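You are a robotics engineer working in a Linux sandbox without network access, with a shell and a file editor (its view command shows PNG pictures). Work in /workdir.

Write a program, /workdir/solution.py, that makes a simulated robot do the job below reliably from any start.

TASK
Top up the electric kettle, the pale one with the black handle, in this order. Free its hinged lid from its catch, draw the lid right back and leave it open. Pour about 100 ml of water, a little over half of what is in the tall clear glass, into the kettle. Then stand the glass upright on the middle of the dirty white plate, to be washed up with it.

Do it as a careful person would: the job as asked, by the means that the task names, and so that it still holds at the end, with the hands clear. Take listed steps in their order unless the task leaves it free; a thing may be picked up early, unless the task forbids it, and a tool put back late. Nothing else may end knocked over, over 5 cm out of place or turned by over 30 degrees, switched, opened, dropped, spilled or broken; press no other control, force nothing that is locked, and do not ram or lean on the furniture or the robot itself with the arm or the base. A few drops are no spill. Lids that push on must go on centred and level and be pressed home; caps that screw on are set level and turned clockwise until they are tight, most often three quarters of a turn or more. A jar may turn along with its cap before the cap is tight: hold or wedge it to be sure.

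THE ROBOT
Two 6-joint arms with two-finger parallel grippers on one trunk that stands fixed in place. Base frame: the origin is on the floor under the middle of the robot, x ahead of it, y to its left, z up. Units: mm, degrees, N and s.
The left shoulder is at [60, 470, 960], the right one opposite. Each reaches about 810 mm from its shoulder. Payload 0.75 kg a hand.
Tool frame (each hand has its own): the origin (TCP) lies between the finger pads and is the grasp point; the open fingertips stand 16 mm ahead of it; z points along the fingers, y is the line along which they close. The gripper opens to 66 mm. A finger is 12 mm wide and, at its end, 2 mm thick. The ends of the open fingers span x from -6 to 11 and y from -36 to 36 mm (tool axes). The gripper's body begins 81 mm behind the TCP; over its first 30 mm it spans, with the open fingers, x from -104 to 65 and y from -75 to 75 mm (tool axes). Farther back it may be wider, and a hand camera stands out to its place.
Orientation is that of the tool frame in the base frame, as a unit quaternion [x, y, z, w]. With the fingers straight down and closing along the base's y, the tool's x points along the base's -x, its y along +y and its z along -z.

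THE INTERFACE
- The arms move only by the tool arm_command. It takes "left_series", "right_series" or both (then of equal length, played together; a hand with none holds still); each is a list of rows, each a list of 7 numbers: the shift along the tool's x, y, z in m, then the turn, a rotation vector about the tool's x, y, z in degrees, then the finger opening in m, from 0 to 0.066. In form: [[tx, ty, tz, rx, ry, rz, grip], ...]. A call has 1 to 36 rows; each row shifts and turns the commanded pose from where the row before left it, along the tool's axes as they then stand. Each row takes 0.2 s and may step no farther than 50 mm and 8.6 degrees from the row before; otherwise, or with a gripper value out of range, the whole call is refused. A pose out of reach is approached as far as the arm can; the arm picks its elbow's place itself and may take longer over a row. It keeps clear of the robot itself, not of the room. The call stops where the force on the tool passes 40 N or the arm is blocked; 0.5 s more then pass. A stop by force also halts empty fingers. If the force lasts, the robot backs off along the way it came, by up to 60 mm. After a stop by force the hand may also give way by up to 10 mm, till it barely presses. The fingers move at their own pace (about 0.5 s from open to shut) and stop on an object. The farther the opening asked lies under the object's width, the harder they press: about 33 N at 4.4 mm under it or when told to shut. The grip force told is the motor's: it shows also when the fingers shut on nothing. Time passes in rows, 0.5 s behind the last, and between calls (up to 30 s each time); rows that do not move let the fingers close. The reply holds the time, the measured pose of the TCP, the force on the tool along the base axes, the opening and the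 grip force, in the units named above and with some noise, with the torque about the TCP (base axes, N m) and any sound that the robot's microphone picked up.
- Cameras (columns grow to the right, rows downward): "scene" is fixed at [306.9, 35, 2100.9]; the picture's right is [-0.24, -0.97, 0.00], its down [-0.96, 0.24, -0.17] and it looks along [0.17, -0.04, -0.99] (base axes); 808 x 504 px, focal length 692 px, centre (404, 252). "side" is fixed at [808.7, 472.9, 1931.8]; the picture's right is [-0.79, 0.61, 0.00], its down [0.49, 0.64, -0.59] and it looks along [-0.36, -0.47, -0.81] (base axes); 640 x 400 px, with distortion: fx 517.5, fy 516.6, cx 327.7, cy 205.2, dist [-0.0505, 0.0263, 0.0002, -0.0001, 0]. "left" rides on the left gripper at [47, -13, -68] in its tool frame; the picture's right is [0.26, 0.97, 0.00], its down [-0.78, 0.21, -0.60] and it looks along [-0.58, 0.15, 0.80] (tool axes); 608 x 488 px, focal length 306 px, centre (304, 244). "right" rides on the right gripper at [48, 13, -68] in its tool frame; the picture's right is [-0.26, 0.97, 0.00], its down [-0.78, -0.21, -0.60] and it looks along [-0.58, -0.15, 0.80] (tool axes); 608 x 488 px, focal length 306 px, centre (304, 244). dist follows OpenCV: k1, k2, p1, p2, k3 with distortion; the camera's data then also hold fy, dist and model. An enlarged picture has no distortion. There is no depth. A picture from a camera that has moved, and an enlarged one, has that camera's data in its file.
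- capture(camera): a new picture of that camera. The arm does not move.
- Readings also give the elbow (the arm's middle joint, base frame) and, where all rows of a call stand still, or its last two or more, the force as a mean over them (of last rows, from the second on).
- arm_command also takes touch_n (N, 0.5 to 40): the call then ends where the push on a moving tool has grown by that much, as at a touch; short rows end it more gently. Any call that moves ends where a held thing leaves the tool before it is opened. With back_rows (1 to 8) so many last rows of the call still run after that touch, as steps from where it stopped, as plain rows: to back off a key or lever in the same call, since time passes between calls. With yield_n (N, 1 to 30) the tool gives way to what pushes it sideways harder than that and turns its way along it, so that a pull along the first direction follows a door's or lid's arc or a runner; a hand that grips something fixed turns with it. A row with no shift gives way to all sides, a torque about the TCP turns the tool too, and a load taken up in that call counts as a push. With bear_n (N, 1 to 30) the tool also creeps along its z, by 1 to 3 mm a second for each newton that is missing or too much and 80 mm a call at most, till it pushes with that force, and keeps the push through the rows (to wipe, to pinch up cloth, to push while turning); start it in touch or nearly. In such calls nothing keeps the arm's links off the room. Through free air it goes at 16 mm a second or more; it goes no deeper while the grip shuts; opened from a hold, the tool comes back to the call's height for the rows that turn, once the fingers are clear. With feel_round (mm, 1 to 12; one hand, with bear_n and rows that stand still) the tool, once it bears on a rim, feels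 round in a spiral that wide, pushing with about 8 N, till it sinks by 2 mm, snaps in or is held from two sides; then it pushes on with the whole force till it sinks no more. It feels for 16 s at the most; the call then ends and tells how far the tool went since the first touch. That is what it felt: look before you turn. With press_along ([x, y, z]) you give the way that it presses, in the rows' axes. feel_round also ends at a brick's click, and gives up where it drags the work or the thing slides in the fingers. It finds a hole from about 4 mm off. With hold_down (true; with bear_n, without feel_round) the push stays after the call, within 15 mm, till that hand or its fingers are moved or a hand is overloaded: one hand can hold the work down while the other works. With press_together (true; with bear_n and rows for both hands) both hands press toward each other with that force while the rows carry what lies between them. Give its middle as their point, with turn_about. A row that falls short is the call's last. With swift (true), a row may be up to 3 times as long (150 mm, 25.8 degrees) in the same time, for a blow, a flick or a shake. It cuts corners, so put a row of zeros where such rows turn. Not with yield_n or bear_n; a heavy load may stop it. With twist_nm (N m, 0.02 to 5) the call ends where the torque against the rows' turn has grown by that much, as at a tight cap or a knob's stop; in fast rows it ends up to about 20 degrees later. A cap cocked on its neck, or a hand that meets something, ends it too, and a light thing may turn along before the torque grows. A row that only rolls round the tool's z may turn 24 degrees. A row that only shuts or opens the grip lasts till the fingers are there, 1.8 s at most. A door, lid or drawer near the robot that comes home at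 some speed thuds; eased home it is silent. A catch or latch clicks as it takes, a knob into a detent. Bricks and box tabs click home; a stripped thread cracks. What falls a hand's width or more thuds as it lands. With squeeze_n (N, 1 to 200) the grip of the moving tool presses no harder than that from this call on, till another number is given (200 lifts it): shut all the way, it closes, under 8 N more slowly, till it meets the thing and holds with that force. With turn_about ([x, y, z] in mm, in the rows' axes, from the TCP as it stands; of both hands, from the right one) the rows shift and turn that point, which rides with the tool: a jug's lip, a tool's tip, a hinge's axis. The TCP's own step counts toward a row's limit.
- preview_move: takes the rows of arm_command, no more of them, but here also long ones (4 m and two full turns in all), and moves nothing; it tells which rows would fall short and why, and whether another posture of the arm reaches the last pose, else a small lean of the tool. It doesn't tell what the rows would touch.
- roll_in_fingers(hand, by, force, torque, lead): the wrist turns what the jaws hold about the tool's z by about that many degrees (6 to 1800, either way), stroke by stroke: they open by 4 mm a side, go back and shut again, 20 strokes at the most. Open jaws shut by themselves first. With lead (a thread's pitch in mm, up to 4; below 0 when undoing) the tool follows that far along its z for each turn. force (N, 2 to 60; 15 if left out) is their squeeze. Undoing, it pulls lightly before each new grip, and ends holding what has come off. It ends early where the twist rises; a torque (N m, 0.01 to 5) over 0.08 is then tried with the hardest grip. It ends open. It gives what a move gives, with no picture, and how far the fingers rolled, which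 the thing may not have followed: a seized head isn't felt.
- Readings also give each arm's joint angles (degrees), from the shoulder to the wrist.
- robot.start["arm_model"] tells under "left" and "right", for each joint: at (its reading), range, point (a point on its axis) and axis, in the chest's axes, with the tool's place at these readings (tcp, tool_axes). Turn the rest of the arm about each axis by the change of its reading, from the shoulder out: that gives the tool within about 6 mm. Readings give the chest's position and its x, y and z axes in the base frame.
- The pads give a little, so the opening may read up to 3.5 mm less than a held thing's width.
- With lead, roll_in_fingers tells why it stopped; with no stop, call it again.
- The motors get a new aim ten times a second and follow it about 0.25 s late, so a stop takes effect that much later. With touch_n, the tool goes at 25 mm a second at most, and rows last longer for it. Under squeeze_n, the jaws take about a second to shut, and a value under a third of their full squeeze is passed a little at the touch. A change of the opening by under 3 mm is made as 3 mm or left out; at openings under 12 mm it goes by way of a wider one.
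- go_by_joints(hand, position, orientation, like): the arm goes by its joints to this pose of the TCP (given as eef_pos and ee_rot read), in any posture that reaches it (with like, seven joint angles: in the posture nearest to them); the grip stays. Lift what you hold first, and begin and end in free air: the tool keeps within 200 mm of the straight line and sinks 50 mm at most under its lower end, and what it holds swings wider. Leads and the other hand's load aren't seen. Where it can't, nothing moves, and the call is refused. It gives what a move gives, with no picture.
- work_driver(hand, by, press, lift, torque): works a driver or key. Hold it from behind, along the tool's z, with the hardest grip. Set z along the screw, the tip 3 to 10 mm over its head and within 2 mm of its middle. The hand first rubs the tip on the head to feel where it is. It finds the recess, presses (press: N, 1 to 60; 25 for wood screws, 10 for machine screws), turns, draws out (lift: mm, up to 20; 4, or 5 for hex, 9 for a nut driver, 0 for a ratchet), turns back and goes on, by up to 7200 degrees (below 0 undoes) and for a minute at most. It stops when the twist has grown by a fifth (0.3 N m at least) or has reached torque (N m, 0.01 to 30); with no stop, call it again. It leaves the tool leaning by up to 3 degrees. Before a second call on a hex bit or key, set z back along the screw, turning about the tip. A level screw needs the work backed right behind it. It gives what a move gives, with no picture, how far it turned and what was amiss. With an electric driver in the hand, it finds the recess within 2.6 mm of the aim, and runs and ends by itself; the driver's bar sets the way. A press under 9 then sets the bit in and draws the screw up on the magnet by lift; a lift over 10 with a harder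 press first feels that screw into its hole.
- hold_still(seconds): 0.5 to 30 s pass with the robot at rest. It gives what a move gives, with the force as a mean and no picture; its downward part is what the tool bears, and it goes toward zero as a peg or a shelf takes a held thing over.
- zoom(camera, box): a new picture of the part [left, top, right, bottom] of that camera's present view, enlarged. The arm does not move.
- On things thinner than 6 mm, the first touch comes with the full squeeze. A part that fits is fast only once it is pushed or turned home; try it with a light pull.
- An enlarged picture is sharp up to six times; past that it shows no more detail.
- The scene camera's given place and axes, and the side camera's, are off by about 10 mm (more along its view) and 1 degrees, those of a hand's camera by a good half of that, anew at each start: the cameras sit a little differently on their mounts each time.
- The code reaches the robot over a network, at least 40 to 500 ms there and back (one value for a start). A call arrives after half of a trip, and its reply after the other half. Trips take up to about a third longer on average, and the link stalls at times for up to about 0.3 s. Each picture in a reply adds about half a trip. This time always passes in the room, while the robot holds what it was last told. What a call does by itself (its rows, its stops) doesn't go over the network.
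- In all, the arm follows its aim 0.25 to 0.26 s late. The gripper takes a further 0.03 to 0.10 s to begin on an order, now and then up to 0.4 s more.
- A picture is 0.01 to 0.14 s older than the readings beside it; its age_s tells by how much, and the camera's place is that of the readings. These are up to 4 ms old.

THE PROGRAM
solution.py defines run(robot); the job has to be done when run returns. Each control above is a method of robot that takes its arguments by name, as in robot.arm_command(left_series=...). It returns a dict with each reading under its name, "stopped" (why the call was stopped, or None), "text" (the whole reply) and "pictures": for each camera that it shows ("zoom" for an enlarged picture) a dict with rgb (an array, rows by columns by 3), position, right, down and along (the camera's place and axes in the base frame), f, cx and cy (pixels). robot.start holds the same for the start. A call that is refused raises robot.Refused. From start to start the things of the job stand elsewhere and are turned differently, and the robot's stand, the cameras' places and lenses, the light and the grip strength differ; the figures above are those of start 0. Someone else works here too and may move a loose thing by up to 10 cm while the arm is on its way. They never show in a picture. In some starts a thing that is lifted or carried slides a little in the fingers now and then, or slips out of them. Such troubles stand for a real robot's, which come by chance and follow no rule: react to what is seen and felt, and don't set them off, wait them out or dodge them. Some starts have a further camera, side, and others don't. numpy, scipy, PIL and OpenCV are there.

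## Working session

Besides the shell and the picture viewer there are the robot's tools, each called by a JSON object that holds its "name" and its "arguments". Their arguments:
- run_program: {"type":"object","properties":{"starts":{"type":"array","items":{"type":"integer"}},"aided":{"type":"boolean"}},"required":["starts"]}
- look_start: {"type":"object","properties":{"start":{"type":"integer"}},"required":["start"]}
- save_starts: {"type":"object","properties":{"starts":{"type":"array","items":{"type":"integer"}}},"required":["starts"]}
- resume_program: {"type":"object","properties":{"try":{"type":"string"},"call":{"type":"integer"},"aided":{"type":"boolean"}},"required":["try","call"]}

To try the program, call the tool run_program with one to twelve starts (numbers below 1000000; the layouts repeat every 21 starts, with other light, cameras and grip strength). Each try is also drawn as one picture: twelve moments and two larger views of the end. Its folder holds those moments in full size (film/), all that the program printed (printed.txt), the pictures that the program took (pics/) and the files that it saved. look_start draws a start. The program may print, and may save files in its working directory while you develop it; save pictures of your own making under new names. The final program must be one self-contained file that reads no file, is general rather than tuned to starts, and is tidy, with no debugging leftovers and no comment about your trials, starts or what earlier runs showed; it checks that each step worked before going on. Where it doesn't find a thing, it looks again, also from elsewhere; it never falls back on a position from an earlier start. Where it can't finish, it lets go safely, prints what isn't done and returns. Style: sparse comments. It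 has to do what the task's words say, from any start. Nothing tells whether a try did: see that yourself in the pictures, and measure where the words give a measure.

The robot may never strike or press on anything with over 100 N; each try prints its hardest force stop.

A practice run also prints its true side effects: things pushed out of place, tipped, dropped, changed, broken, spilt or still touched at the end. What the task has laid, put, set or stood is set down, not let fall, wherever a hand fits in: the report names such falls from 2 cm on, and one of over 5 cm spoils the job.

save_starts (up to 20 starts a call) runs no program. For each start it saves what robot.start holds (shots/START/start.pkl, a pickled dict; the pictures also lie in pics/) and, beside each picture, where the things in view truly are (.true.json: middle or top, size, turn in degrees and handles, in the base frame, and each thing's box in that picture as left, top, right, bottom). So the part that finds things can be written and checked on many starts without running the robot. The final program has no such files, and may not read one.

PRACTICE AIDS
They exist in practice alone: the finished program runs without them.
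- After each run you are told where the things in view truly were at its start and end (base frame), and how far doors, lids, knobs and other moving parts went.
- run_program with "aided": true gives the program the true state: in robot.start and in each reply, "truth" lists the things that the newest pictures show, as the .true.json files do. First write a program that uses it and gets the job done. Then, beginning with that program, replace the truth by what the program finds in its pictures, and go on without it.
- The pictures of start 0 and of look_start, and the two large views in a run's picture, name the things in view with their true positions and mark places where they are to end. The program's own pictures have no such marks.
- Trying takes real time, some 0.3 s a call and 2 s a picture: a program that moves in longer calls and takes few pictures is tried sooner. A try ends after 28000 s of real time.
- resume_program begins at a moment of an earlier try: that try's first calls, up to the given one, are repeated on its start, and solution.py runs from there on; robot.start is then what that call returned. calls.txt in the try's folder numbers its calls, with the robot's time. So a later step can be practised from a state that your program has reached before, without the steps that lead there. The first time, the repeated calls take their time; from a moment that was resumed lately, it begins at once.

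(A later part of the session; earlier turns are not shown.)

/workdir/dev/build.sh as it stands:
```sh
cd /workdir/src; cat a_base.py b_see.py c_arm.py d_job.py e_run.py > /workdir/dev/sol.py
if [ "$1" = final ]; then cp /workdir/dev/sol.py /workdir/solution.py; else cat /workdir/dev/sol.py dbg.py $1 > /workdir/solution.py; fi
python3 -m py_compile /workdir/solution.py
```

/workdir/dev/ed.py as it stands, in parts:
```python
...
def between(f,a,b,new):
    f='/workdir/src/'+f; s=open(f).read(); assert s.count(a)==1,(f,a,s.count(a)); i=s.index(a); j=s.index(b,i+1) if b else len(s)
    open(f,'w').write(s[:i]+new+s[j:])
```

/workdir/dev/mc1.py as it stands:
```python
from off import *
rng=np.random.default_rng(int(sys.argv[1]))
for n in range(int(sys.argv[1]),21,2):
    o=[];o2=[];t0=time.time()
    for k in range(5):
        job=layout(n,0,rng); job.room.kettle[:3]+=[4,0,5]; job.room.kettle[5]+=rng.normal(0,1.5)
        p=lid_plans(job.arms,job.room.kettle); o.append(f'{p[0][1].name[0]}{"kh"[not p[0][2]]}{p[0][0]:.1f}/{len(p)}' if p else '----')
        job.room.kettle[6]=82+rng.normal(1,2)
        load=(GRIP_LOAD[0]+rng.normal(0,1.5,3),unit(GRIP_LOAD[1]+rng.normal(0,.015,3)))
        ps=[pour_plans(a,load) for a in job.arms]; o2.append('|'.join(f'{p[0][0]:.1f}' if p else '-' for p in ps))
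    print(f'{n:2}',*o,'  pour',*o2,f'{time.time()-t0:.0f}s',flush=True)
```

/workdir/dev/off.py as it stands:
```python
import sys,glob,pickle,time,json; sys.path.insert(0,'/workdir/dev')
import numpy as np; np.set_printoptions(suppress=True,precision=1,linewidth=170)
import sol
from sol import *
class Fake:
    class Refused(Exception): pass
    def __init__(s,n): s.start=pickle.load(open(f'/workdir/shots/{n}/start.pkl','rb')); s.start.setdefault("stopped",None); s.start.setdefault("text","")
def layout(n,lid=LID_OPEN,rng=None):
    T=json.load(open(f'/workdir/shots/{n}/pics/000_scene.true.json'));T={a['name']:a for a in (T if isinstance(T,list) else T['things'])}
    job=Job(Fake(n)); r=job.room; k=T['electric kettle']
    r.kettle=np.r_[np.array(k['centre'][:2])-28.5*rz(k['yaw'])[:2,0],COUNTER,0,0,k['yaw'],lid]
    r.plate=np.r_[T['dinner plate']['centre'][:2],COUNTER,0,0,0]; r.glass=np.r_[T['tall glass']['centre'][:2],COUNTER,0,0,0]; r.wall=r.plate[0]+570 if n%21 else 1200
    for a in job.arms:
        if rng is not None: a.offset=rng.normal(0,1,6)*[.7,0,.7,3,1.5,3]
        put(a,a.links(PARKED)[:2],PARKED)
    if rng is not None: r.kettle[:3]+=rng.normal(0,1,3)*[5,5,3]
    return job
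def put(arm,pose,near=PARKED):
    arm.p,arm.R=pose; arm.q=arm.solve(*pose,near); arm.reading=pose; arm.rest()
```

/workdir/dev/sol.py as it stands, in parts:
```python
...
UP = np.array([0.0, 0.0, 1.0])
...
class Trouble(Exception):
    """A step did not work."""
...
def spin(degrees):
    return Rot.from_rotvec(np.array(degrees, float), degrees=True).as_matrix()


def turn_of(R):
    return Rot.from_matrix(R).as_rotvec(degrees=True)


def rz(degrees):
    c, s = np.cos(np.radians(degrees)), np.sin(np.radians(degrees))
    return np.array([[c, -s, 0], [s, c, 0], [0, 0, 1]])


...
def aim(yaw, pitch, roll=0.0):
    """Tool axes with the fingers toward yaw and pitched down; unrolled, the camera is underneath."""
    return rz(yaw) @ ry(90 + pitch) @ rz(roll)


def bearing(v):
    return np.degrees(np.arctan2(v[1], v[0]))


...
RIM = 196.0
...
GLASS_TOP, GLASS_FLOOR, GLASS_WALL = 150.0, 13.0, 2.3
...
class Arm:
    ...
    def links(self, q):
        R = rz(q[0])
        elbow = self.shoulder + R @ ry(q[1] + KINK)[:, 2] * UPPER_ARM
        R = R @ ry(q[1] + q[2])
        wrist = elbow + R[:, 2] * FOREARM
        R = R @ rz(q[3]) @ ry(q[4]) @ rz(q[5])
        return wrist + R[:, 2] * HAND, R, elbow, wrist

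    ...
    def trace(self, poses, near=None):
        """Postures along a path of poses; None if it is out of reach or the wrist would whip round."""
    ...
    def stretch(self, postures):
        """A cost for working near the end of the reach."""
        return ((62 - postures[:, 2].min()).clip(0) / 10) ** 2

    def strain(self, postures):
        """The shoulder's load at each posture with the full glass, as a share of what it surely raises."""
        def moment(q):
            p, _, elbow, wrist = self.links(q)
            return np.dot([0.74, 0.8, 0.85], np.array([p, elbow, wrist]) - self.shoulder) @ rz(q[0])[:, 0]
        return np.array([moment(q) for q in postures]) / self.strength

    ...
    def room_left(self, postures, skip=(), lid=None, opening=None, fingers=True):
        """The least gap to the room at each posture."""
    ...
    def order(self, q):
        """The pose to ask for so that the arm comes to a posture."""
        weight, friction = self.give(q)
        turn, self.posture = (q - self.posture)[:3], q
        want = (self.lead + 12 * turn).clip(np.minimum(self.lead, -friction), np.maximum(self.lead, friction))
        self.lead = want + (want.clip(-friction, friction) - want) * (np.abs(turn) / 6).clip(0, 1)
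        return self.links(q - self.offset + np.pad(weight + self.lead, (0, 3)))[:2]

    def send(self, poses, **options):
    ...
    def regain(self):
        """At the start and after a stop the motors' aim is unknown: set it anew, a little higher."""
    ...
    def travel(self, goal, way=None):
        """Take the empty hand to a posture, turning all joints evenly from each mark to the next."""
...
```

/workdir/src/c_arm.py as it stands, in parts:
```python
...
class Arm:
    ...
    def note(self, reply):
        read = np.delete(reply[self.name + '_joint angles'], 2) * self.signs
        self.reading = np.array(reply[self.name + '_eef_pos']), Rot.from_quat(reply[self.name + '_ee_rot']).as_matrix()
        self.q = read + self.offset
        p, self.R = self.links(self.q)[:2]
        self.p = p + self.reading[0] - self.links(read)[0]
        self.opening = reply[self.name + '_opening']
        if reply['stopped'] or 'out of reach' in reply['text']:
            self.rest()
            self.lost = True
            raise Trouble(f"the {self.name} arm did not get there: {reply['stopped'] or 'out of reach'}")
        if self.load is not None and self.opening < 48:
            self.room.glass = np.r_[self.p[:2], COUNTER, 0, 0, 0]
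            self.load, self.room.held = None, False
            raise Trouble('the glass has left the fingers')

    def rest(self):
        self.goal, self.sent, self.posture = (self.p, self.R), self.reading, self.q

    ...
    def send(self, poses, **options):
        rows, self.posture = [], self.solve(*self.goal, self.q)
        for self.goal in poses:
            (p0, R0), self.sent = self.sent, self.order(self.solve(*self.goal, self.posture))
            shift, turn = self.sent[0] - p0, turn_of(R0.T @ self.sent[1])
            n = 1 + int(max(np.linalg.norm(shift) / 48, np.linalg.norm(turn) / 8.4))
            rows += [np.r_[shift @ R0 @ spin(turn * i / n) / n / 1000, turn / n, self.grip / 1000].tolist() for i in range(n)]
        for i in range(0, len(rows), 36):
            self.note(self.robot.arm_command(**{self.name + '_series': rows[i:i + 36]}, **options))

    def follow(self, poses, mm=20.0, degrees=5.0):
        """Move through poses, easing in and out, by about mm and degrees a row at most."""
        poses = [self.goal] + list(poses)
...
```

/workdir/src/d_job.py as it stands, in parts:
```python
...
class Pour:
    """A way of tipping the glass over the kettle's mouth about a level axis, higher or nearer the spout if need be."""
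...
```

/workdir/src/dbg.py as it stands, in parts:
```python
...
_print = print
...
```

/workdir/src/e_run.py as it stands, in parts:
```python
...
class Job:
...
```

```bash
cd /workdir; python3 - <<'E'
import sys; sys.path.insert(0,'/workdir/dev'); from ed import *
between('d_job.py','class Pour:','def carry_path','''class Pour:
    """A way of tipping the glass over the kettle's mouth about a level axis; the lip may be higher, nearer the spout or short."""

    def __init__(self, arm, heading, toward, higher, aside, short):
        self.arm, self.heading, self.way = arm, heading, rz(toward)[:, 0]
        self.higher, self.aside, self.short = higher, aside, short

    def lip(self, tilt):
        """Where the glass's lip is, from the kettle's foot."""
        marks = [0, 15, 30, 50, 62, 75]
        short = np.interp(tilt, marks, [125, 102, 76, 40, 22, 14]) + self.short * min(1, tilt / 50)
        height = RIM + self.higher + np.interp(tilt, marks, [50, 56, 58, 54, 48, 36])
        return height * UP - self.aside * rz(self.arm.room.kettle[5])[:, 0] - short * self.way

    def pose(self, load, tilt):
        foot, axis = load
        tip = spin(np.cross(UP, self.way) * tilt)
        R = tip @ aim(self.heading, np.degrees(np.arcsin(-axis[2])), bearing([-axis[0], axis[1]]))
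        return self.arm.room.kettle[:3] + self.lip(tilt) - tip @ (GLASS_TOP * UP + 30 * self.way) - R @ foot, R

    def path(self, load, start, end):
        return [self.pose(load, t) for t in np.linspace(start, end, 2 + int(abs(end - start) / 6))]


def pour_plans(arm, load):
    """Ways for an arm to pour, best first: (cost, pour)."""
    straight, plans, before = bearing(arm.room.kettle[:3] - arm.shoulder), [], arm.load
    ways = [(abs(swerve) / 60 + abs(skew) / 40 + higher / 12 + (aside - 6) / 8 + short / 9,
             Pour(arm, straight + swerve, straight + swerve + side * (90 - skew), higher, aside, short))
            for swerve in range(-72, 73, 12) for side in (1, -1) for skew in (-15, 0, 15, 30, 42, 54, 66)
            for higher in (0, 14, 28) for aside, short in ((6, 0), (15, 0), (24, 0), (6, 9), (15, 9), (6, 16))]
    arm.load = load
    for cost, pour in sorted(ways, key=lambda way: way[0]):
        if len(plans) > 2 and cost > min(plan[0] for plan in plans):
            break
        qs = arm.trace(pour.path(load, 0, 84)) if np.hypot(*pour.lip(84)[:2]) < 35 else None
        if qs is None or np.abs(qs[:, 4]).min() < 9 or arm.strain(qs).max() > 1.005:
            continue
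        gap = arm.room_left(qs, ('glass',), opening=61).min()
        if gap > 7:
            whip = np.abs(np.diff(qs[:, 3])).max()
            plans.append((cost + arm.stretch(qs) + max(0, 21 - gap) / 2.5 + max(0, whip - 12) / 4, pour))
    arm.load = before
    return sorted(plans, key=lambda plan: plan[0])


''')
E
sh dev/build.sh; cd dev; export OMP_NUM_THREADS=1; (timeout 550 python3 mc1.py 0 > /tmp/m0.txt 2>&1 &) ; timeout 550 python3 mc1.py 1 > /tmp/m1.txt 2>&1; sleep 5; sort -n /tmp/m0.txt /tmp/m1.txt
```

```text
 0 lk6.3/15 lh7.4/11 lk6.6/12 lk6.5/12 lh7.5/10   pour 1.0|- 0.9|- 1.0|- 1.1|- 0.9|- 42s
 1 lk0.7/14 lk0.7/15 lk0.6/14 lk1.1/27 lk0.6/15   pour 1.4|- 1.8|- 1.8|- 1.8|- 1.7|- 36s
 2 lk0.8/21 lk0.7/18 lk0.9/21 lk0.5/16 lk0.9/24   pour 2.7|- 2.0|- 2.9|- 2.7|- 4.1|- 39s
 3 lh4.1/8 lh4.1/8 lh4.1/8 lh4.1/8 lh4.1/8   pour 0.9|- 1.0|- 0.8|- 0.9|- 0.9|- 27s
 4 rk3.3/22 rk4.0/27 lh4.0/26 rk3.3/19 rk3.9/25   pour 1.1|- 1.1|- 1.1|- 1.1|- 0.8|- 36s
 5 lh4.0/9 lh4.0/17 lh4.0/15 lh4.0/9 lh4.0/13   pour 0.8|- 1.1|- 0.8|- 1.0|- 1.0|- 34s
 6 lk1.9/26 lk2.4/23 lk2.0/28 lk2.1/24 lk2.4/23   pour 6.7|- 4.2|- 10.8|- 5.6|- 5.3|- 91s
 7 lk0.0/7 lk0.0/7 lk0.0/7 lk0.0/7 lk0.0/7   pour 1.8|0.8 1.8|0.8 2.0|0.9 1.8|0.8 1.8|0.8 5s
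 8 lk1.1/11 lk1.3/18 lk1.1/13 lk1.1/13 lk1.1/16   pour 1.4|- 1.1|- 1.1|- 1.1|- 1.1|- 30s
 9 lk0.0/9 lk0.2/10 lk0.0/8 lk0.0/8 lk0.0/10   pour 1.8|- 1.3|- 4.1|- 1.8|- 1.8|- 23s
10 lk1.2/32 lk1.2/24 lk1.0/14 lk1.1/23 lk1.0/14   pour 3.9|14.6 2.2|11.2 2.8|- 3.4|13.3 2.4|11.3 58s
11 lh4.0/8 lh4.0/8 lh4.0/8 lh4.0/8 lh4.0/8   pour 1.1|- 1.1|- 1.1|- 0.8|- 0.9|- 21s
13 lk4.8/21 lk4.2/21 lk4.1/19 lk4.8/27 lk5.9/20   pour 5.1|- 6.3|- 6.7|- 6.3|- 7.5|- 87s
15 lk0.0/8 lk0.0/8 lk0.0/7 lk0.0/8 lk0.0/8   pour 1.4|0.6 2.1|2.0 1.8|1.4 2.0|1.6 1.8|1.7 10s
17 lh4.0/8 lh4.0/8 lh4.0/8 lh4.0/8 lh4.0/8   pour 1.1|- 0.8|- 1.0|- 0.8|- 0.9|- 35s
19 lk4.6/27 lk5.1/23 rk4.9/24 lk5.2/22 rk5.0/24   pour 6.1|0.9 10.6|1.5 9.9|1.3 9.2|1.1 9.9|1.1 50s
```

```bash
sleep 150; sort -n /tmp/m0.txt
```

```text
 0 lk6.3/15 lh7.4/11 lk6.6/12 lk6.5/12 lh7.5/10   pour 1.0|- 0.9|- 1.0|- 1.1|- 0.9|- 42s
 2 lk0.8/21 lk0.7/18 lk0.9/21 lk0.5/16 lk0.9/24   pour 2.7|- 2.0|- 2.9|- 2.7|- 4.1|- 39s
 4 rk3.3/22 rk4.0/27 lh4.0/26 rk3.3/19 rk3.9/25   pour 1.1|- 1.1|- 1.1|- 1.1|- 0.8|- 36s
 6 lk1.9/26 lk2.4/23 lk2.0/28 lk2.1/24 lk2.4/23   pour 6.7|- 4.2|- 10.8|- 5.6|- 5.3|- 91s
 8 lk1.1/11 lk1.3/18 lk1.1/13 lk1.1/13 lk1.1/16   pour 1.4|- 1.1|- 1.1|- 1.1|- 1.1|- 30s
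10 lk1.2/32 lk1.2/24 lk1.0/14 lk1.1/23 lk1.0/14   pour 3.9|14.6 2.2|11.2 2.8|- 3.4|13.3 2.4|11.3 58s
12 lk0.0/8 lk0.0/13 lk0.0/13 lk0.0/17 lk0.0/13   pour 1.9|- 4.7|- 1.8|- 6.6|- 3.6|- 49s
14 lk4.6/22 lk4.0/24 lk4.6/25 lk4.0/22 lk4.8/28   pour 7.5|- 7.5|- 8.2|- 6.6|- 7.9|- 75s
16 lk1.3/19 lk2.2/29 lk1.3/17 lk1.6/24 lk1.7/25   pour 1.1|13.4 1.1|9.5 1.1|- 1.1|11.4 1.1|11.9 47s
```

```bash
cd /workdir/dev; export OMP_NUM_THREADS=1; (timeout 550 python3 c1.py 0 > /tmp/c0.txt 2>&1 &) ; timeout 550 python3 c1.py 1 > /tmp/c1.txt 2>&1; sleep 30; sort -n /tmp/c0.txt /tmp/c1.txt
```

```text
 0 left 1.0 rpick(sw0,slide50) HO[530.   0.](4s) 6(g39,w0,0s) lpick(sw18,slide0) 50(g49,w16,1s) HO[530. -20.](3s) 50(g49,w7,1s) rpick(sw0,slide0) 19(g30,w0,0s)
 1 left 1.4 rpick(sw0,slide0) HO[490. -40.](7s) 9(g49,w0,0s) lpick(sw0,slide0) 53(g33,w11,1s) HO[530. -80.](4s) 57(g39,w11,1s) rpick(sw0,slide0) 24(g30,w0,0s)
 2 left 2.6 lpick(sw18,slide50) 77(g33,w7,3s) HO[450. -40.](5s) 81(g33,w6,3s) rpick(sw0,slide0) 19(g30,w0,0s)
 3 left 1.1 lpick(sw18,slide0) 48(g34,w17,1s) HO[520.  20.](2s) 41(g46,w12,0s) rpick(sw0,slide0) 20(g30,w0,0s)
 4 left 1.1 lpick(sw18,slide60) 57(g18,w11,4s) HO[ 410. -140.](2s) 52(g38,w12,0s) rpick(sw0,slide0) 32(g30,w15,0s)
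 5 left 0.8 lpick(sw18,slide80) 18(g28,w4,0s) HO[470. -20.](3s) 37(g49,w9,0s) rpick(sw0,slide0) 20(g30,w0,0s)
 6 left 4.4 lpick(sw18,slide50) 9(g43,w2,0s) HO[510. -20.](2s) 28(g46,w16,0s) rpick(sw0,slide0) 20(g30,w0,0s)
 7 right 0.8 rpick(sw0,slide0) 29(g48,w18,0s) 20(g30,w2,0s)
 8 left 1.1 lpick(sw30,slide0) 12(g21,w1,3s) HO[350. -40.](2s) 15(g49,w3,0s) rpick(sw0,slide0) 32(g30,w16,0s)
 9 left 1.8 lpick(sw0,slide0) 36(g43,w17,0s) HO[520.  20.](3s) 36(g44,w9,0s) rpick(sw0,slide0) 19(g30,w0,0s)
10 left 3.3 rpick(sw0,slide0) HO[ 350. -140.](9s) 31(g49,w18,0s) lpick(sw30,slide20) 70(g16,w8,8s) HO[ 350. -140.](3s) 71(g34,w8,2s) rpick(sw-18,slide0) 19(g30,w6,0s)
11 left 1.1 lpick(sw0,slide60) 57(g28,w12,1s) HO[520.  20.](3s) 53(g28,w13,1s) rpick(sw0,slide0) 20(g30,w0,0s)
12 left 3.4 lpick(sw0,slide70) 30(g44,w14,0s) HO[550. -20.](3s) 30(g44,w12,0s) rpick(sw0,slide0) 21(g30,w0,0s)
13 left 7.0 lpick(sw30,slide50) 56(g16,w16,6s) HO[510. -20.](4s) 57(g32,w11,1s) rpick(sw0,slide0) 20(g30,w0,0s)
15 right 1.7 rpick(sw0,slide0) 37(g47,w14,0s) 33(g30,w3,0s)
17 left 0.8 rpick(sw0,slide20) HO[470. -40.](2s) 10(g49,w0,0s) lpick(sw0,slide0) 49(g48,w10,1s) HO[470. -40.](2s) 49(g48,w10,1s) rpick(sw0,slide0) 19(g30,w0,0s)
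19 right 1.1 rpick(sw-30,slide0) 37(g32,w16,0s) 37(g30,w14,0s)
```

```bash
cd /workdir; sort -n /tmp/c0.txt | tail -4; python3 - <<'E'
import sys; sys.path.insert(0,'/workdir/dev'); from ed import *
sub('c_arm.py','''        if reply['stopped'] or 'out of reach' in reply['text']:
            self.rest()
            self.lost = True
            raise Trouble(f"the {self.name} arm did not get there: {reply['stopped'] or 'out of reach'}")
''','''        if reply['stopped'] or 'out of reach' in reply['text']:
            self.give_up(reply['stopped'] or 'out of reach')
''')
sub('c_arm.py','''    def rest(self):
''','''    def give_up(self, why):
        self.rest()
        self.lost = True
        raise Trouble(f'the {self.name} arm did not get there: {why}')

    def rest(self):
''')
sub('c_arm.py','''rows[i:i + 36]}, **options))
''','''rows[i:i + 36]}, **options))
        if np.linalg.norm(self.goal[0] - self.p) > 70:
            self.give_up('it is held back')
''')
E
sh dev/build.sh
```

```text
 6 left 4.4 lpick(sw18,slide50) 9(g43,w2,0s) HO[510. -20.](2s) 28(g46,w16,0s) rpick(sw0,slide0) 20(g30,w0,0s)
 8 left 1.1 lpick(sw30,slide0) 12(g21,w1,3s) HO[350. -40.](2s) 15(g49,w3,0s) rpick(sw0,slide0) 32(g30,w16,0s)
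10 left 3.3 rpick(sw0,slide0) HO[ 350. -140.](9s) 31(g49,w18,0s) lpick(sw30,slide20) 70(g16,w8,8s) HO[ 350. -140.](3s) 71(g34,w8,2s) rpick(sw-18,slide0) 19(g30,w6,0s)
12 left 3.4 lpick(sw0,slide70) 30(g44,w14,0s) HO[550. -20.](3s) 30(g44,w12,0s) rpick(sw0,slide0) 21(g30,w0,0s)
```

{"name": "run_program", "arguments": {"starts": [42,44,48,55,56,60,61,54], "aided": true}}

```text
start 42: the program ran to its end; ended at 471 s after 225 calls; force stops 0; side effects: none; picture: runs/025_start42/film.png
truly, at the start (base frame, mm): kettle lid middle [582.0, 210.0, 1109.0], turned to -0.0 degrees (shut 0.0, open 82.0); tall glass middle [626.0, -21.0, 985.0], turned -46.0 degrees; electric kettle middle [588.0, 182.0, 1008.0], turned -76.0 degrees; plate top [558.0, -247.0, 916.0], turned -84.0 degrees; dinner plate middle [558.0, -247.0, 922.0], turned -84.0 degrees
truly, at the end (base frame, mm): kettle lid middle [595.0, 160.0, 1166.0], turned to 82.0 degrees (shut 0.0, open 82.0); tall glass middle [559.0, -248.0, 991.0], turned -62.0 degrees; electric kettle middle [589.0, 181.0, 1008.0], turned -74.0 degrees; plate top [558.0, -247.0, 916.0], turned -84.0 degrees; dinner plate middle [558.0, -247.0, 922.0], turned -84.0 degrees
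truly, parts that move: kettle lid turns from 0 (shut) to 82 (open) degrees: -0 at the start, -0 to 82 on the way, 82 at the end; kettle switch turns from 0 (shut) to 14 (open) degrees: -0 at the start, -0 to -0 on the way, 0 at the end
swing_lid:l grasp:r set_down:r grasp:l! grasp:l 175ml 175ml tip:l 80ml(t77.2 m79) set_down:l grasp:r set_down:r

start 44: the program ran to its end; ended at 421 s after 180 calls; force stops 0; side effects: none; picture: runs/025_start44/film.png
truly, at the start (base frame, mm): kettle lid middle [524.0, 277.0, 1109.0], turned to -0.0 degrees (shut 0.0, open 82.0); tall glass middle [577.0, -19.0, 985.0], turned 53.0 degrees; electric kettle middle [501.0, 260.0, 1008.0], turned -141.0 degrees; plate top [530.0, -270.0, 916.0], turned -90.0 degrees; kettle switch middle [422.0, 321.0, 932.0], turned to -0.0 degrees (shut 0.0, open 14.0); dinner plate middle [530.0, -270.0, 922.0], turned -90.0 degrees; dish brush middle [660.0, -455.0, 930.0], turned -82.0 degrees
truly, at the end (base frame, mm): kettle lid middle [485.0, 247.0, 1166.0], turned to 81.8 degrees (shut 0.0, open 82.0); tall glass middle [529.0, -269.0, 991.0], turned -1.0 degrees; electric kettle middle [501.0, 261.0, 1008.0], turned -140.0 degrees; plate top [530.0, -270.0, 916.0], turned -90.0 degrees; kettle switch middle [420.0, 319.0, 932.0], turned to 0.0 degrees (shut 0.0, open 14.0); dinner plate middle [530.0, -270.0, 922.0], turned -90.0 degrees; dish brush middle [660.0, -455.0, 930.0], turned -82.0 degrees
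truly, parts that move: kettle lid turns from 0 (shut) to 82 (open) degrees: -0 at the start, -0 to 82 on the way, 81.8 at the end; kettle switch turns from 0 (shut) to 14 (open) degrees: -0 at the start, -0 to -0 on the way, 0 at the end; dial turns from 0 (shut) to 355 (open) degrees: 0 at the start, 0 to 0 on the way, 0 at the end
swing_lid:l grasp:l 170ml 170ml tip:l 75ml(t77.8 m73) set_down:l grasp:r set_down:r

start 48: the program ran to its end; ended at 491 s after 222 calls; force stops 0; side effects: none; picture: runs/025_start48/film.png
truly, at the start (base frame, mm): kettle lid middle [569.0, 190.0, 1109.0], turned to -0.0 degrees (shut 0.0, open 82.0); tall glass middle [557.0, -41.0, 985.0], turned 82.0 degrees; electric kettle middle [563.0, 218.0, 1008.0], turned 102.0 degrees; plate top [530.0, -270.0, 916.0], turned -90.0 degrees; dinner plate middle [530.0, -270.0, 922.0], turned -90.0 degrees; dish brush middle [660.0, -455.0, 930.0], turned -82.0 degrees
truly, at the end (base frame, mm): kettle lid middle [561.0, 238.0, 1166.0], turned to 81.8 degrees (shut 0.0, open 82.0); tall glass middle [529.0, -267.0, 991.0], turned 40.0 degrees; electric kettle middle [566.0, 217.0, 1008.0], turned 101.0 degrees; plate top [530.0, -270.0, 916.0], turned -90.0 degrees; dinner plate middle [530.0, -270.0, 922.0], turned -90.0 degrees; dish brush middle [660.0, -455.0, 930.0], turned -82.0 degrees
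truly, parts that move: kettle lid turns from 0 (shut) to 82 (open) degrees: -0 at the start, -0 to 82 on the way, 81.8 at the end; cutlery drawer slides from 0 (shut) to 420 (open) mm: 0 at the start, 0 to 0 on the way, 0 at the end; kettle switch turns from 0 (shut) to 14 (open) degrees: -0 at the start, -0 to -0 on the way, 0 at the end
TROUBLE the left arm did not get there: out of reach TROUBLE the left arm did not get there: out of reach swing_lid:l grasp:l 167ml 167ml tip:l 72ml(t78.0 m71) set_down:l grasp:r set_down:r

start 55: the program ran to its end; ended at 393 s after 173 calls; force stops 0; side effects: none; picture: runs/025_start55/film.png
truly, at the start (base frame, mm): kettle lid middle [557.0, 201.0, 1109.0], turned to -0.0 degrees (shut 0.0, open 82.0); tall glass middle [578.0, 3.0, 985.0], turned 148.0 degrees; electric kettle middle [531.0, 212.0, 1008.0], turned 159.0 degrees; plate top [530.0, -270.0, 916.0], turned -90.0 degrees; kettle switch middle [544.0, 310.0, 932.0], turned to -0.0 degrees (shut 0.0, open 14.0); dinner plate middle [530.0, -270.0, 922.0], turned -90.0 degrees; dish brush middle [660.0, -455.0, 930.0], turned -82.0 degrees
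truly, at the end (base frame, mm): kettle lid middle [504.0, 220.0, 1166.0], turned to 81.8 degrees (shut 0.0, open 82.0); tall glass middle [538.0, -267.0, 991.0], turned 87.0 degrees; electric kettle middle [524.0, 212.0, 1008.0], turned 157.0 degrees; plate top [530.0, -270.0, 916.0], turned -90.0 degrees; kettle switch middle [539.0, 310.0, 932.0], turned to 0.0 degrees (shut 0.0, open 14.0); dinner plate middle [530.0, -270.0, 922.0], turned -90.0 degrees; dish brush middle [660.0, -455.0, 930.0], turned -82.0 degrees
truly, parts that move: kettle lid turns from 0 (shut) to 82 (open) degrees: -0 at the start, -0 to 82 on the way, 81.8 at the end; kettle switch turns from 0 (shut) to 14 (open) degrees: -0 at the start, -0 to -0 on the way, 0 at the end
swing_lid:l grasp:l 172ml 172ml tip:l 76ml(t77.6 m75) set_down:l grasp:r set_down:r

start 56: the program ran to its end; ended at 533 s after 242 calls; force stops 0; side effects: none; picture: runs/025_start56/film.png
truly, at the start (base frame, mm): kettle lid middle [565.0, 278.0, 1109.0], turned to -0.0 degrees (shut 0.0, open 82.0); tall glass middle [645.0, -33.0, 985.0], turned 136.0 degrees; electric kettle middle [537.0, 285.0, 1008.0], turned 168.0 degrees; plate top [530.0, -270.0, 916.0], turned -90.0 degrees; kettle switch middle [534.0, 384.0, 932.0], turned to -0.0 degrees (shut 0.0, open 14.0); dinner plate middle [530.0, -270.0, 922.0], turned -90.0 degrees; dish brush middle [660.0, -455.0, 930.0], turned -82.0 degrees
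truly, at the end (base frame, mm): kettle lid middle [518.0, 289.0, 1166.0], turned to 82.0 degrees (shut 0.0, open 82.0); tall glass middle [532.0, -271.0, 991.0], turned 113.0 degrees; electric kettle middle [539.0, 285.0, 1008.0], turned 167.0 degrees; plate top [530.0, -270.0, 916.0], turned -90.0 degrees; kettle switch middle [538.0, 384.0, 932.0], turned to 0.0 degrees (shut 0.0, open 14.0); dinner plate middle [530.0, -270.0, 922.0], turned -90.0 degrees; dish brush middle [660.0, -455.0, 930.0], turned -82.0 degrees
truly, parts that move: kettle lid turns from 0 (shut) to 82 (open) degrees: -0 at the start, -0 to 82 on the way, 82 at the end; kettle switch turns from 0 (shut) to 14 (open) degrees: -0 at the start, -0 to -0 on the way, 0 at the end; dial turns from 0 (shut) to 355 (open) degrees: 0 at the start, 0 to 0 on the way, 0 at the end
TROUBLE the left arm did not get there: out of reach swing_lid:l grasp:r set_down:r grasp:l 169ml 169ml tip:l 78ml(t77.8 m73) tip:l 53ml(t79.3 m60) set_down:l grasp:r set_down:r

start 60: the program ran to its end; ended at 389 s after 152 calls; force stops 0; side effects: none; picture: runs/025_start60/film.png
truly, at the start (base frame, mm): kettle lid middle [475.0, 115.0, 1109.0], turned to -0.0 degrees (shut 0.0, open 82.0); tall glass middle [441.0, -75.0, 985.0], turned -99.0 degrees; electric kettle middle [476.0, 143.0, 1008.0], turned 88.0 degrees; plate top [430.0, -320.0, 916.0], turned -90.0 degrees; dinner plate middle [430.0, -320.0, 922.0], turned -90.0 degrees; dish brush middle [560.0, -505.0, 930.0], turned -82.0 degrees; dial middle [570.0, 620.0, 958.0], turned to 0.0 degrees (shut 0.0, open 355.0); kitchen timer middle [570.0, 620.0, 927.0], turned -65.0 degrees; fork middle [625.0, -505.0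, 921.0], turned -87.0 degrees; cutlery drawer middle [489.0, -418.0, 774.0], slid to 0.0 (shut 0.0, open 420.0)
truly, at the end (base frame, mm): kettle lid middle [475.0, 166.0, 1166.0], turned to 81.8 degrees (shut 0.0, open 82.0); tall glass middle [440.0, -319.0, 991.0], turned -161.0 degrees; electric kettle middle [475.0, 144.0, 1008.0], turned 87.0 degrees; plate top [430.0, -320.0, 916.0], turned -90.0 degrees; dinner plate middle [430.0, -320.0, 922.0], turned -90.0 degrees; dish brush middle [560.0, -505.0, 930.0], turned -82.0 degrees; dial middle [570.0, 620.0, 958.0], turned to 0.0 degrees (shut 0.0, open 355.0); kitchen timer middle [570.0, 620.0, 927.0], turned -65.0 degrees; fork middle [625.0, -505.0, 921.0], turned -87.0 degrees
truly, parts that move: kettle lid turns from 0 (shut) to 82 (open) degrees: -0 at the start, -0 to 82 on the way, 81.8 at the end; dial turns from 0 (shut) to 355 (open) degrees: 0 at the start, 0 to 0 on the way, 0 at the end; cutlery drawer slides from 0 (shut) to 420 (open) mm: 0 at the start, 0 to 0 on the way, 0 at the end; kettle switch turns from 0 (shut) to 14 (open) degrees: -0 at the start, -0 to -0 on the way, 0 at the end
swing_lid:l grasp:r 169ml 169ml tip:r 75ml(t77.7 m74) tip:r 69ml(t78.9 m63) set_down:r

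start 61: the program ran to its end; ended at 342 s after 160 calls; force stops 0; side effects: none; picture: runs/025_start61/film.png
truly, at the start (base frame, mm): kettle lid middle [459.0, -8.0, 1109.0], turned to -0.0 degrees (shut 0.0, open 82.0); tall glass middle [390.0, -185.0, 985.0], turned -13.0 degrees; electric kettle middle [450.0, 18.0, 1008.0], turned 111.0 degrees; plate top [430.0, -370.0, 916.0], turned -90.0 degrees; dinner plate middle [430.0, -370.0, 922.0], turned -90.0 degrees; dial middle [570.0, 570.0, 958.0], turned to 0.0 degrees (shut 0.0, open 355.0); dish brush middle [560.0, -555.0, 930.0], turned -82.0 degrees; kitchen timer middle [570.0, 570.0, 927.0], turned -65.0 degrees; fork middle [625.0, -555.0, 921.0], turned -87.0 degrees; cutlery drawer middle [489.0, -468.0, 774.0], slid to 0.0 (shut 0.0, open 420.0)
truly, at the end (base frame, mm): kettle lid middle [442.0, 36.0, 1166.0], turned to 81.9 degrees (shut 0.0, open 82.0); tall glass middle [428.0, -371.0, 991.0], turned 10.0 degrees; electric kettle middle [450.0, 16.0, 1008.0], turned 111.0 degrees; plate top [430.0, -370.0, 916.0], turned -90.0 degrees; dinner plate middle [430.0, -370.0, 922.0], turned -90.0 degrees; dial middle [570.0, 570.0, 958.0], turned to 0.0 degrees (shut 0.0, open 355.0); kitchen timer middle [570.0, 570.0, 927.0], turned -65.0 degrees; dish brush middle [560.0, -555.0, 930.0], turned -82.0 degrees
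truly, parts that move: kettle lid turns from 0 (shut) to 82 (open) degrees: -0 at the start, -0 to 82 on the way, 81.9 at the end; dial turns from 0 (shut) to 355 (open) degrees: 0 at the start, 0 to 0 on the way, 0 at the end; cutlery drawer slides from 0 (shut) to 420 (open) mm: 0 at the start, 0 to 0 on the way, 0 at the end; kettle switch turns from 0 (shut) to 14 (open) degrees: -0 at the start, -0 to -0 on the way, 0 at the end
swing_lid:r grasp:r 173ml 173ml tip:r 81ml(t77.7 m74) tip:r 78ml(t78.8 m64) set_down:r

start 54: the program ran to its end; ended at 357 s after 171 calls; force stops 0; side effects: none; picture: runs/025_start54/film.png
truly, at the start (base frame, mm): kettle lid middle [612.0, 308.0, 1109.0], turned to -0.0 degrees (shut 0.0, open 82.0); tall glass middle [558.0, -77.0, 985.0], turned -49.0 degrees; electric kettle middle [613.0, 336.0, 1008.0], turned 90.0 degrees; plate top [530.0, -270.0, 916.0], turned -90.0 degrees; dinner plate middle [530.0, -270.0, 922.0], turned -90.0 degrees; dish brush middle [660.0, -455.0, 930.0], turned -82.0 degrees
truly, at the end (base frame, mm): kettle lid middle [611.0, 357.0, 1166.0], turned to 81.8 degrees (shut 0.0, open 82.0); tall glass middle [531.0, -269.0, 991.0], turned -68.0 degrees; electric kettle middle [611.0, 335.0, 1008.0], turned 89.0 degrees; plate top [530.0, -270.0, 916.0], turned -90.0 degrees; dinner plate middle [530.0, -270.0, 922.0], turned -90.0 degrees; dish brush middle [660.0, -455.0, 930.0], turned -82.0 degrees
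truly, parts that move: kettle lid turns from 0 (shut) to 82 (open) degrees: -0 at the start, -0 to 82 on the way, 81.8 at the end; kettle switch turns from 0 (shut) to 14 (open) degrees: -0 at the start, -0 to -0 on the way, 0 at the end; dial turns from 0 (shut) to 355 (open) degrees: 0 at the start, 0 to 0 on the way, 0 at the end; cutlery drawer slides from 0 (shut) to 420 (open) mm: 0 at the start, 0 to 0 on the way, 0 at the end
swing_lid:l grasp:l 170ml 170ml tip:l 73ml(t77.8 m73) set_down:l grasp:r set_down:r
```

```bash
cd /workdir; grep -n -B8 -A10 "SHORT" runs/025_start48/log.txt | cut -c1-260 | head -70; grep -n -B6 -A6 "SHORT" runs/025_start56/log.txt | cut -c1-260
```

```text
80-  -> follow ('left', ([-43.5,  17.8,  60.5,  41.3,  64.9, -52.1]), ([-2.4,  1.8,  1.8]))
81-  #23 look left q [-43.5  17.8  60.5  41.3  64.8 -52.1]
82-  #24 kettle_outline [574.3 190.5 915.3   0.    0.   99.5   0. ] sharp 0.16 err [5.3 0.4 5.3] dyaw -2.5 lid -0.0
83-  -> follow ('left', ([-43.3,  17. ,  61.8,  40.7,  63.4, -51.9]), ([-2.7,  1.8,  1.7]))
84-  -> settle ('left', ([-43.2,  17.3,  61.4,  40.8,  63.4, -51.9]), ([-1.1,  1. ,  1. ]), ([ 0.1, -0.1,  0.4]), 'lead', ([ 1.2, 12.6, -6.2]))
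85-  -> follow ('left', ([-40.8,  20.9,  61.5,  40.6,  59.2, -52.1]), ([-2.7,  1.1, -0.5]))
86-  -> settle ('left', ([-40.8,  20.9,  61.5,  40.6,  59.2, -52.1]), ([-2.7,  1.1, -0.5]), ([ 0.2, -0.3,  0. ]), 'lead', ([ 1.2, 11.7, -4.3]))
87-  -> set_grip 23.2
88:  SHORT ["left hand out of reach, approached as far as the arm can: row 21 (row 21: the arm can't take that pose from this posture; short by 7.0 mm and 4.0 degrees)"]
89-  TROUBLE in follow the left arm did not get there: out of reach
90-  TROUBLE in swing_lid the left arm did not get there: out of reach
91-  TROUBLE in open_lid the left arm did not get there: out of reach
92-let_go
93-  -> regain ('left', ([-23.4,  -1. ,  97.6, -35.3,   3.9, -30.7]), ([ -0.5,   0.4, -11.5]))
94-  SOUND ['heard: click']
95-  -> set_grip 66.0
96-  -> set_grip 66.0
97-  -> travel ('left', ([  0.7, -43.9, 112.1,  -1.1,  44.7,   1.1]), ([ 0.2,  0.9, -0.1]))
98-  -> travel ('right', ([ -0.7, -44.4, 112.6,   1. ,  44.8,  -1. ]), ([-2.3, -1.4, -2.2]))
--
115-  -> follow ('left', ([-41.1,  14.4,  65.5,  35.4,  57.5, -44.4]), ([-2.4,  1.2, -0.5]))
116-  #29 look left q [-41.1  14.5  65.6  35.4  57.5 -44.4]
117-  #30 kettle_outline [576.  189.  915.6   0.    0.  102.9   0. ] sharp 0.15 err [5.  0.9 5.6] dyaw 0.9 lid -0.0
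118-  -> follow ('left', ([-41.2,  14.9,  64.9,  36.1,  57.7, -45. ]), ([-1.6,  0.6,  1.2]))
119-  -> settle ('left', ([-41.2,  14.9,  64.9,  36.1,  57.7, -45. ]), ([-1.6,  0.6,  1.2]), ([ 0. , -0.3, -0.2]), 'lead', ([-1.2, 10.4, -4.3]))
120-  -> follow ('left', ([-38.9,  19.2,  63.7,  35.6,  53.9, -45.3]), ([-1.6,  1.2,  2. ]))
121-  -> settle ('left', ([-38.9,  19.2,  63.7,  35.6,  53.9, -45.3]), ([-1.6,  1.2,  2. ]), ([-0. , -0.4,  0.2]), 'lead', ([ 1.2, 10.8, -4.3]))
122-  -> set_grip 22.9
123:  SHORT ["left hand out of reach, approached as far as the arm can: row 17 (row 17: the arm can't take that pose from this posture; short by 3.0 mm and 1.0 degrees)"]
124-  TROUBLE in follow the left arm did not get there: out of reach
125-  TROUBLE in swing_lid the left arm did not get there: out of reach
126-  TROUBLE in open_lid the left arm did not get there: out of reach
127-let_go
128-  -> regain ('left', ([-26. ,   0.9,  95.2,  22.3,   4.4, -74.9]), ([ 0.2,  0.9, -9.6]))
129-  SOUND ['heard: click']
130-  -> set_grip 66.0
131-  -> set_grip 66.0
132-  -> travel ('left', ([ -0.2, -44.1, 112.3,   0.4,  44.7,  -0.4]), ([-0.4,  0.2, -0.8]))
133-  -> travel ('right', ([ -0.8, -44.6, 112.6,   1.1,  44.8,  -1.1]), ([-2.8, -1.3, -1.5]))
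82-  #24 kettle_outline [572.5 277.7 912.5   0.    0.  166.4   0. ] sharp 0.18 err [ 7.6 -1.4  2.5] dyaw -1.6 lid -0.0
83-  -> follow ('left', ([-16.4,   8.8,  67.9, -11. ,  60. ,  15.3]), ([-2. ,  0.4,  0.6]))
84-  -> settle ('left', ([-16.4,   8.8,  67.9, -11. ,  60. ,  15.3]), ([-2. ,  0.4,  0.6]), ([-0. , -0.4,  0.1]), 'lead', ([ 1.2, 10. ,  4.3]))
85-  -> follow ('left', ([-17.1,  12.6,  68.7, -11.2,  55.1,  15.8]), ([-2.1,  1.1,  2.1]))
86-  -> settle ('left', ([-17.1,  12.9,  68.7, -11.2,  55. ,  15.8]), ([-1.2,  0.9,  0.4]), ([-0.1, -0.3,  0. ]), 'lead', ([-1.2, 13. , -5.7]))
87-  -> set_grip 23.0
88:  SHORT ["left hand out of reach, approached as far as the arm can: row 15 (row 15: the arm can't take that pose from this posture; short by 5.0 mm and 3.0 degrees)"]
89-  TROUBLE in follow the left arm did not get there: out of reach
90-  TROUBLE in swing_lid the left arm did not get there: out of reach
91-  TROUBLE in open_lid the left arm did not get there: out of reach
92-let_go
93-  -> regain ('left', ([-20. ,  -7.1, 104.3, -37.1,   5. ,  50.7]), ([-0.3,  0.1, -9.1]))
94-  SOUND ['heard: click']
```

```bash
cd /workdir; cat > dev/x25.py <<'E'

def run(robot):
    job = Job(robot); arm = job.left
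    arm.regain()
    base = np.array([-20, -5, 100, 0, 20, 0.0])
    arm.travel(base)
    def rows_for(qs):
        rows = []; p0, R0 = arm.sent
        for q in qs:
            p1, R1 = arm.order(q)
            shift, turn = p1 - p0, turn_of(R0.T @ R1)
            rows.append(np.r_[shift @ R0 / 1000, turn, 0.066].tolist()); p0, R0 = p1, R1
        return rows
    for q5 in (12, 8, 6, 4, 2):
        base[4] = q5
        arm.travel(base); arm.send([arm.links(base)[:2]] * 2)
        out = []
        for step in (4, 7, 10, 15, 22, 30, 45):
            n = max(3, int(120 / step)); n = min(n, int(150 / step))
            keep = arm.posture, arm.lead
            rows = rows_for([base + [0, 0, 0, step * i, 0, -step * i] for i in range(1, n + 1)])
            arm.posture, arm.lead = keep
            try:
                t = robot.preview_move(left_series=rows)['text']
            except Exception as e:
                t = repr(e)
            _print(q5, step, n, t[:170].replace('\n', ' | '))
E
sh dev/build.sh /workdir/dev/x25.py
```

```text
(no output)
```

{"name": "run_program", "arguments": {"starts": [48], "aided": true}}

```text
start 48: the program crashed; ended at 7 s after 2 calls; force stops 0; side effects: none; picture: runs/026_start48/film.png
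truly, at the start (base frame, mm): kettle lid middle [569.0, 190.0, 1109.0], turned to -0.0 degrees (shut 0.0, open 82.0); tall glass middle [557.0, -41.0, 985.0], turned 82.0 degrees; electric kettle middle [563.0, 218.0, 1008.0], turned 102.0 degrees; plate top [530.0, -270.0, 916.0], turned -90.0 degrees; dinner plate middle [530.0, -270.0, 922.0], turned -90.0 degrees; dish brush middle [660.0, -455.0, 930.0], turned -82.0 degrees
truly, at the end (base frame, mm): kettle lid middle [569.0, 190.0, 1109.0], turned to -0.0 degrees (shut 0.0, open 82.0); tall glass middle [557.0, -41.0, 985.0], turned 82.0 degrees; electric kettle middle [563.0, 218.0, 1008.0], turned 102.0 degrees; plate top [530.0, -270.0, 916.0], turned -90.0 degrees; kettle switch middle [653.0, 261.0, 932.0], turned to -0.0 degrees (shut 0.0, open 14.0); milk jug middle [845.0, 390.0, 960.0], turned 10.0 degrees; dinner plate middle [530.0, -270.0, 922.0], turned -90.0 degrees; teaspoon middle [780.0, 130.0, 917.0], turned 5.0 degrees; dish brush middle [660.0, -455.0, 930.0], turned -82.0 degrees
truly, parts that move: kettle lid turns from 0 (shut) to 82 (open) degrees: -0 at the start, -0 to -0 on the way, -0 at the end; kettle switch turns from 0 (shut) to 14 (open) degrees: -0 at the start, -0 to -0 on the way, -0 at the end
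Traceback (most recent call last):
  File "solution.py", line 1727, in run
    arm.travel(base)
    ~~~~~~~~~~^^^^^^
  File "solution.py", line 1647, in g
    try: r = f(self, *a, **k)
             ~^^^^^^^^^^^^^^^
  File "solution.py", line 870, in travel
    self.send(poses)
    ~~~~~~~~~^^^^^^^
  File "solution.py", line 1711, in _s2
    _REC.append(dict(arm=self.name, sent=self.sent, q=self.q.copy(), p=self.p, R=self.R, load=self.load, n=len(part), force=_LAST[0][self.name + '_force'], fine=_FINE[0], T=dict(_T), offset=self.offset))
                                                                                                                            ~~~~~~~~^^^^^^^^^^^^^^^^^^^^^^
TypeError: 'NoneType' object is not subscriptable
```

```bash
cd /workdir; sed -i 's/^def run(robot)/def _run(robot)/' dev/x25.py; sh dev/build.sh /workdir/dev/x25.py
```

```text
(no output)
```

{"name": "run_program", "arguments": {"starts": [48], "aided": true}}

```text
start 48: the program ran to its end; ended at 26 s after 47 calls; force stops 0; side effects: none; picture: runs/027_start48/film.png
truly, at the start (base frame, mm): kettle lid middle [569.0, 190.0, 1109.0], turned to -0.0 degrees (shut 0.0, open 82.0); tall glass middle [557.0, -41.0, 985.0], turned 82.0 degrees; electric kettle middle [563.0, 218.0, 1008.0], turned 102.0 degrees; plate top [530.0, -270.0, 916.0], turned -90.0 degrees; dinner plate middle [530.0, -270.0, 922.0], turned -90.0 degrees; dish brush middle [660.0, -455.0, 930.0], turned -82.0 degrees
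truly, at the end (base frame, mm): kettle lid middle [569.0, 190.0, 1109.0], turned to -0.0 degrees (shut 0.0, open 82.0); tall glass middle [557.0, -41.0, 985.0], turned 82.0 degrees; electric kettle middle [563.0, 218.0, 1008.0], turned 102.0 degrees; plate top [530.0, -270.0, 916.0], turned -90.0 degrees; kettle switch middle [653.0, 261.0, 932.0], turned to -0.0 degrees (shut 0.0, open 14.0); dinner plate middle [530.0, -270.0, 922.0], turned -90.0 degrees; milk jug middle [845.0, 390.0, 960.0], turned 10.0 degrees; teaspoon middle [780.0, 130.0, 917.0], turned 5.0 degrees; dish brush middle [660.0, -455.0, 930.0], turned -82.0 degrees
truly, parts that move: kettle lid turns from 0 (shut) to 82 (open) degrees: -0 at the start, -0 to -0 on the way, -0 at the end; kettle switch turns from 0 (shut) to 14 (open) degrees: -0 at the start, -0 to -0 on the way, -0 at the end
12 4 30 every row is in reach
12 7 17 every row is in reach
12 10 12 every row is in reach
12 15 8 every row is in reach
12 22 5 every row is in reach
12 30 4 every row is in reach
12 45 3 every row is in reach
8 4 30 every row is in reach
8 7 17 every row is in reach
8 10 12 every row is in reach
8 15 8 every row is in reach
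8 22 5 every row is in reach
8 30 4 every row is in reach
8 45 3 every row is in reach
6 4 30 every row is in reach
6 7 17 every row is in reach
6 10 12 every row is in reach
6 15 8 every row is in reach
6 22 5 every row is in reach
6 30 4 every row is in reach
6 45 3 every row is in reach
4 4 30 every row is in reach
4 7 17 every row is in reach
4 10 12 every row is in reach
4 15 8 every row is in reach
4 22 5 every row is in reach
4 30 4 every row is in reach
4 45 3 left hand would fall short: row 1, 2 (row 1: the arm can't take that pose from this posture; short by 7.0 mm and 2.0 degrees; another posture of the arm reaches the last 
2 4 30 every row is in reach
2 7 17 every row is in reach
2 10 12 every row is in reach
2 15 8 every row is in reach
2 22 5 every row is in reach
2 30 4 every row is in reach
2 45 3 every row is in reach
```

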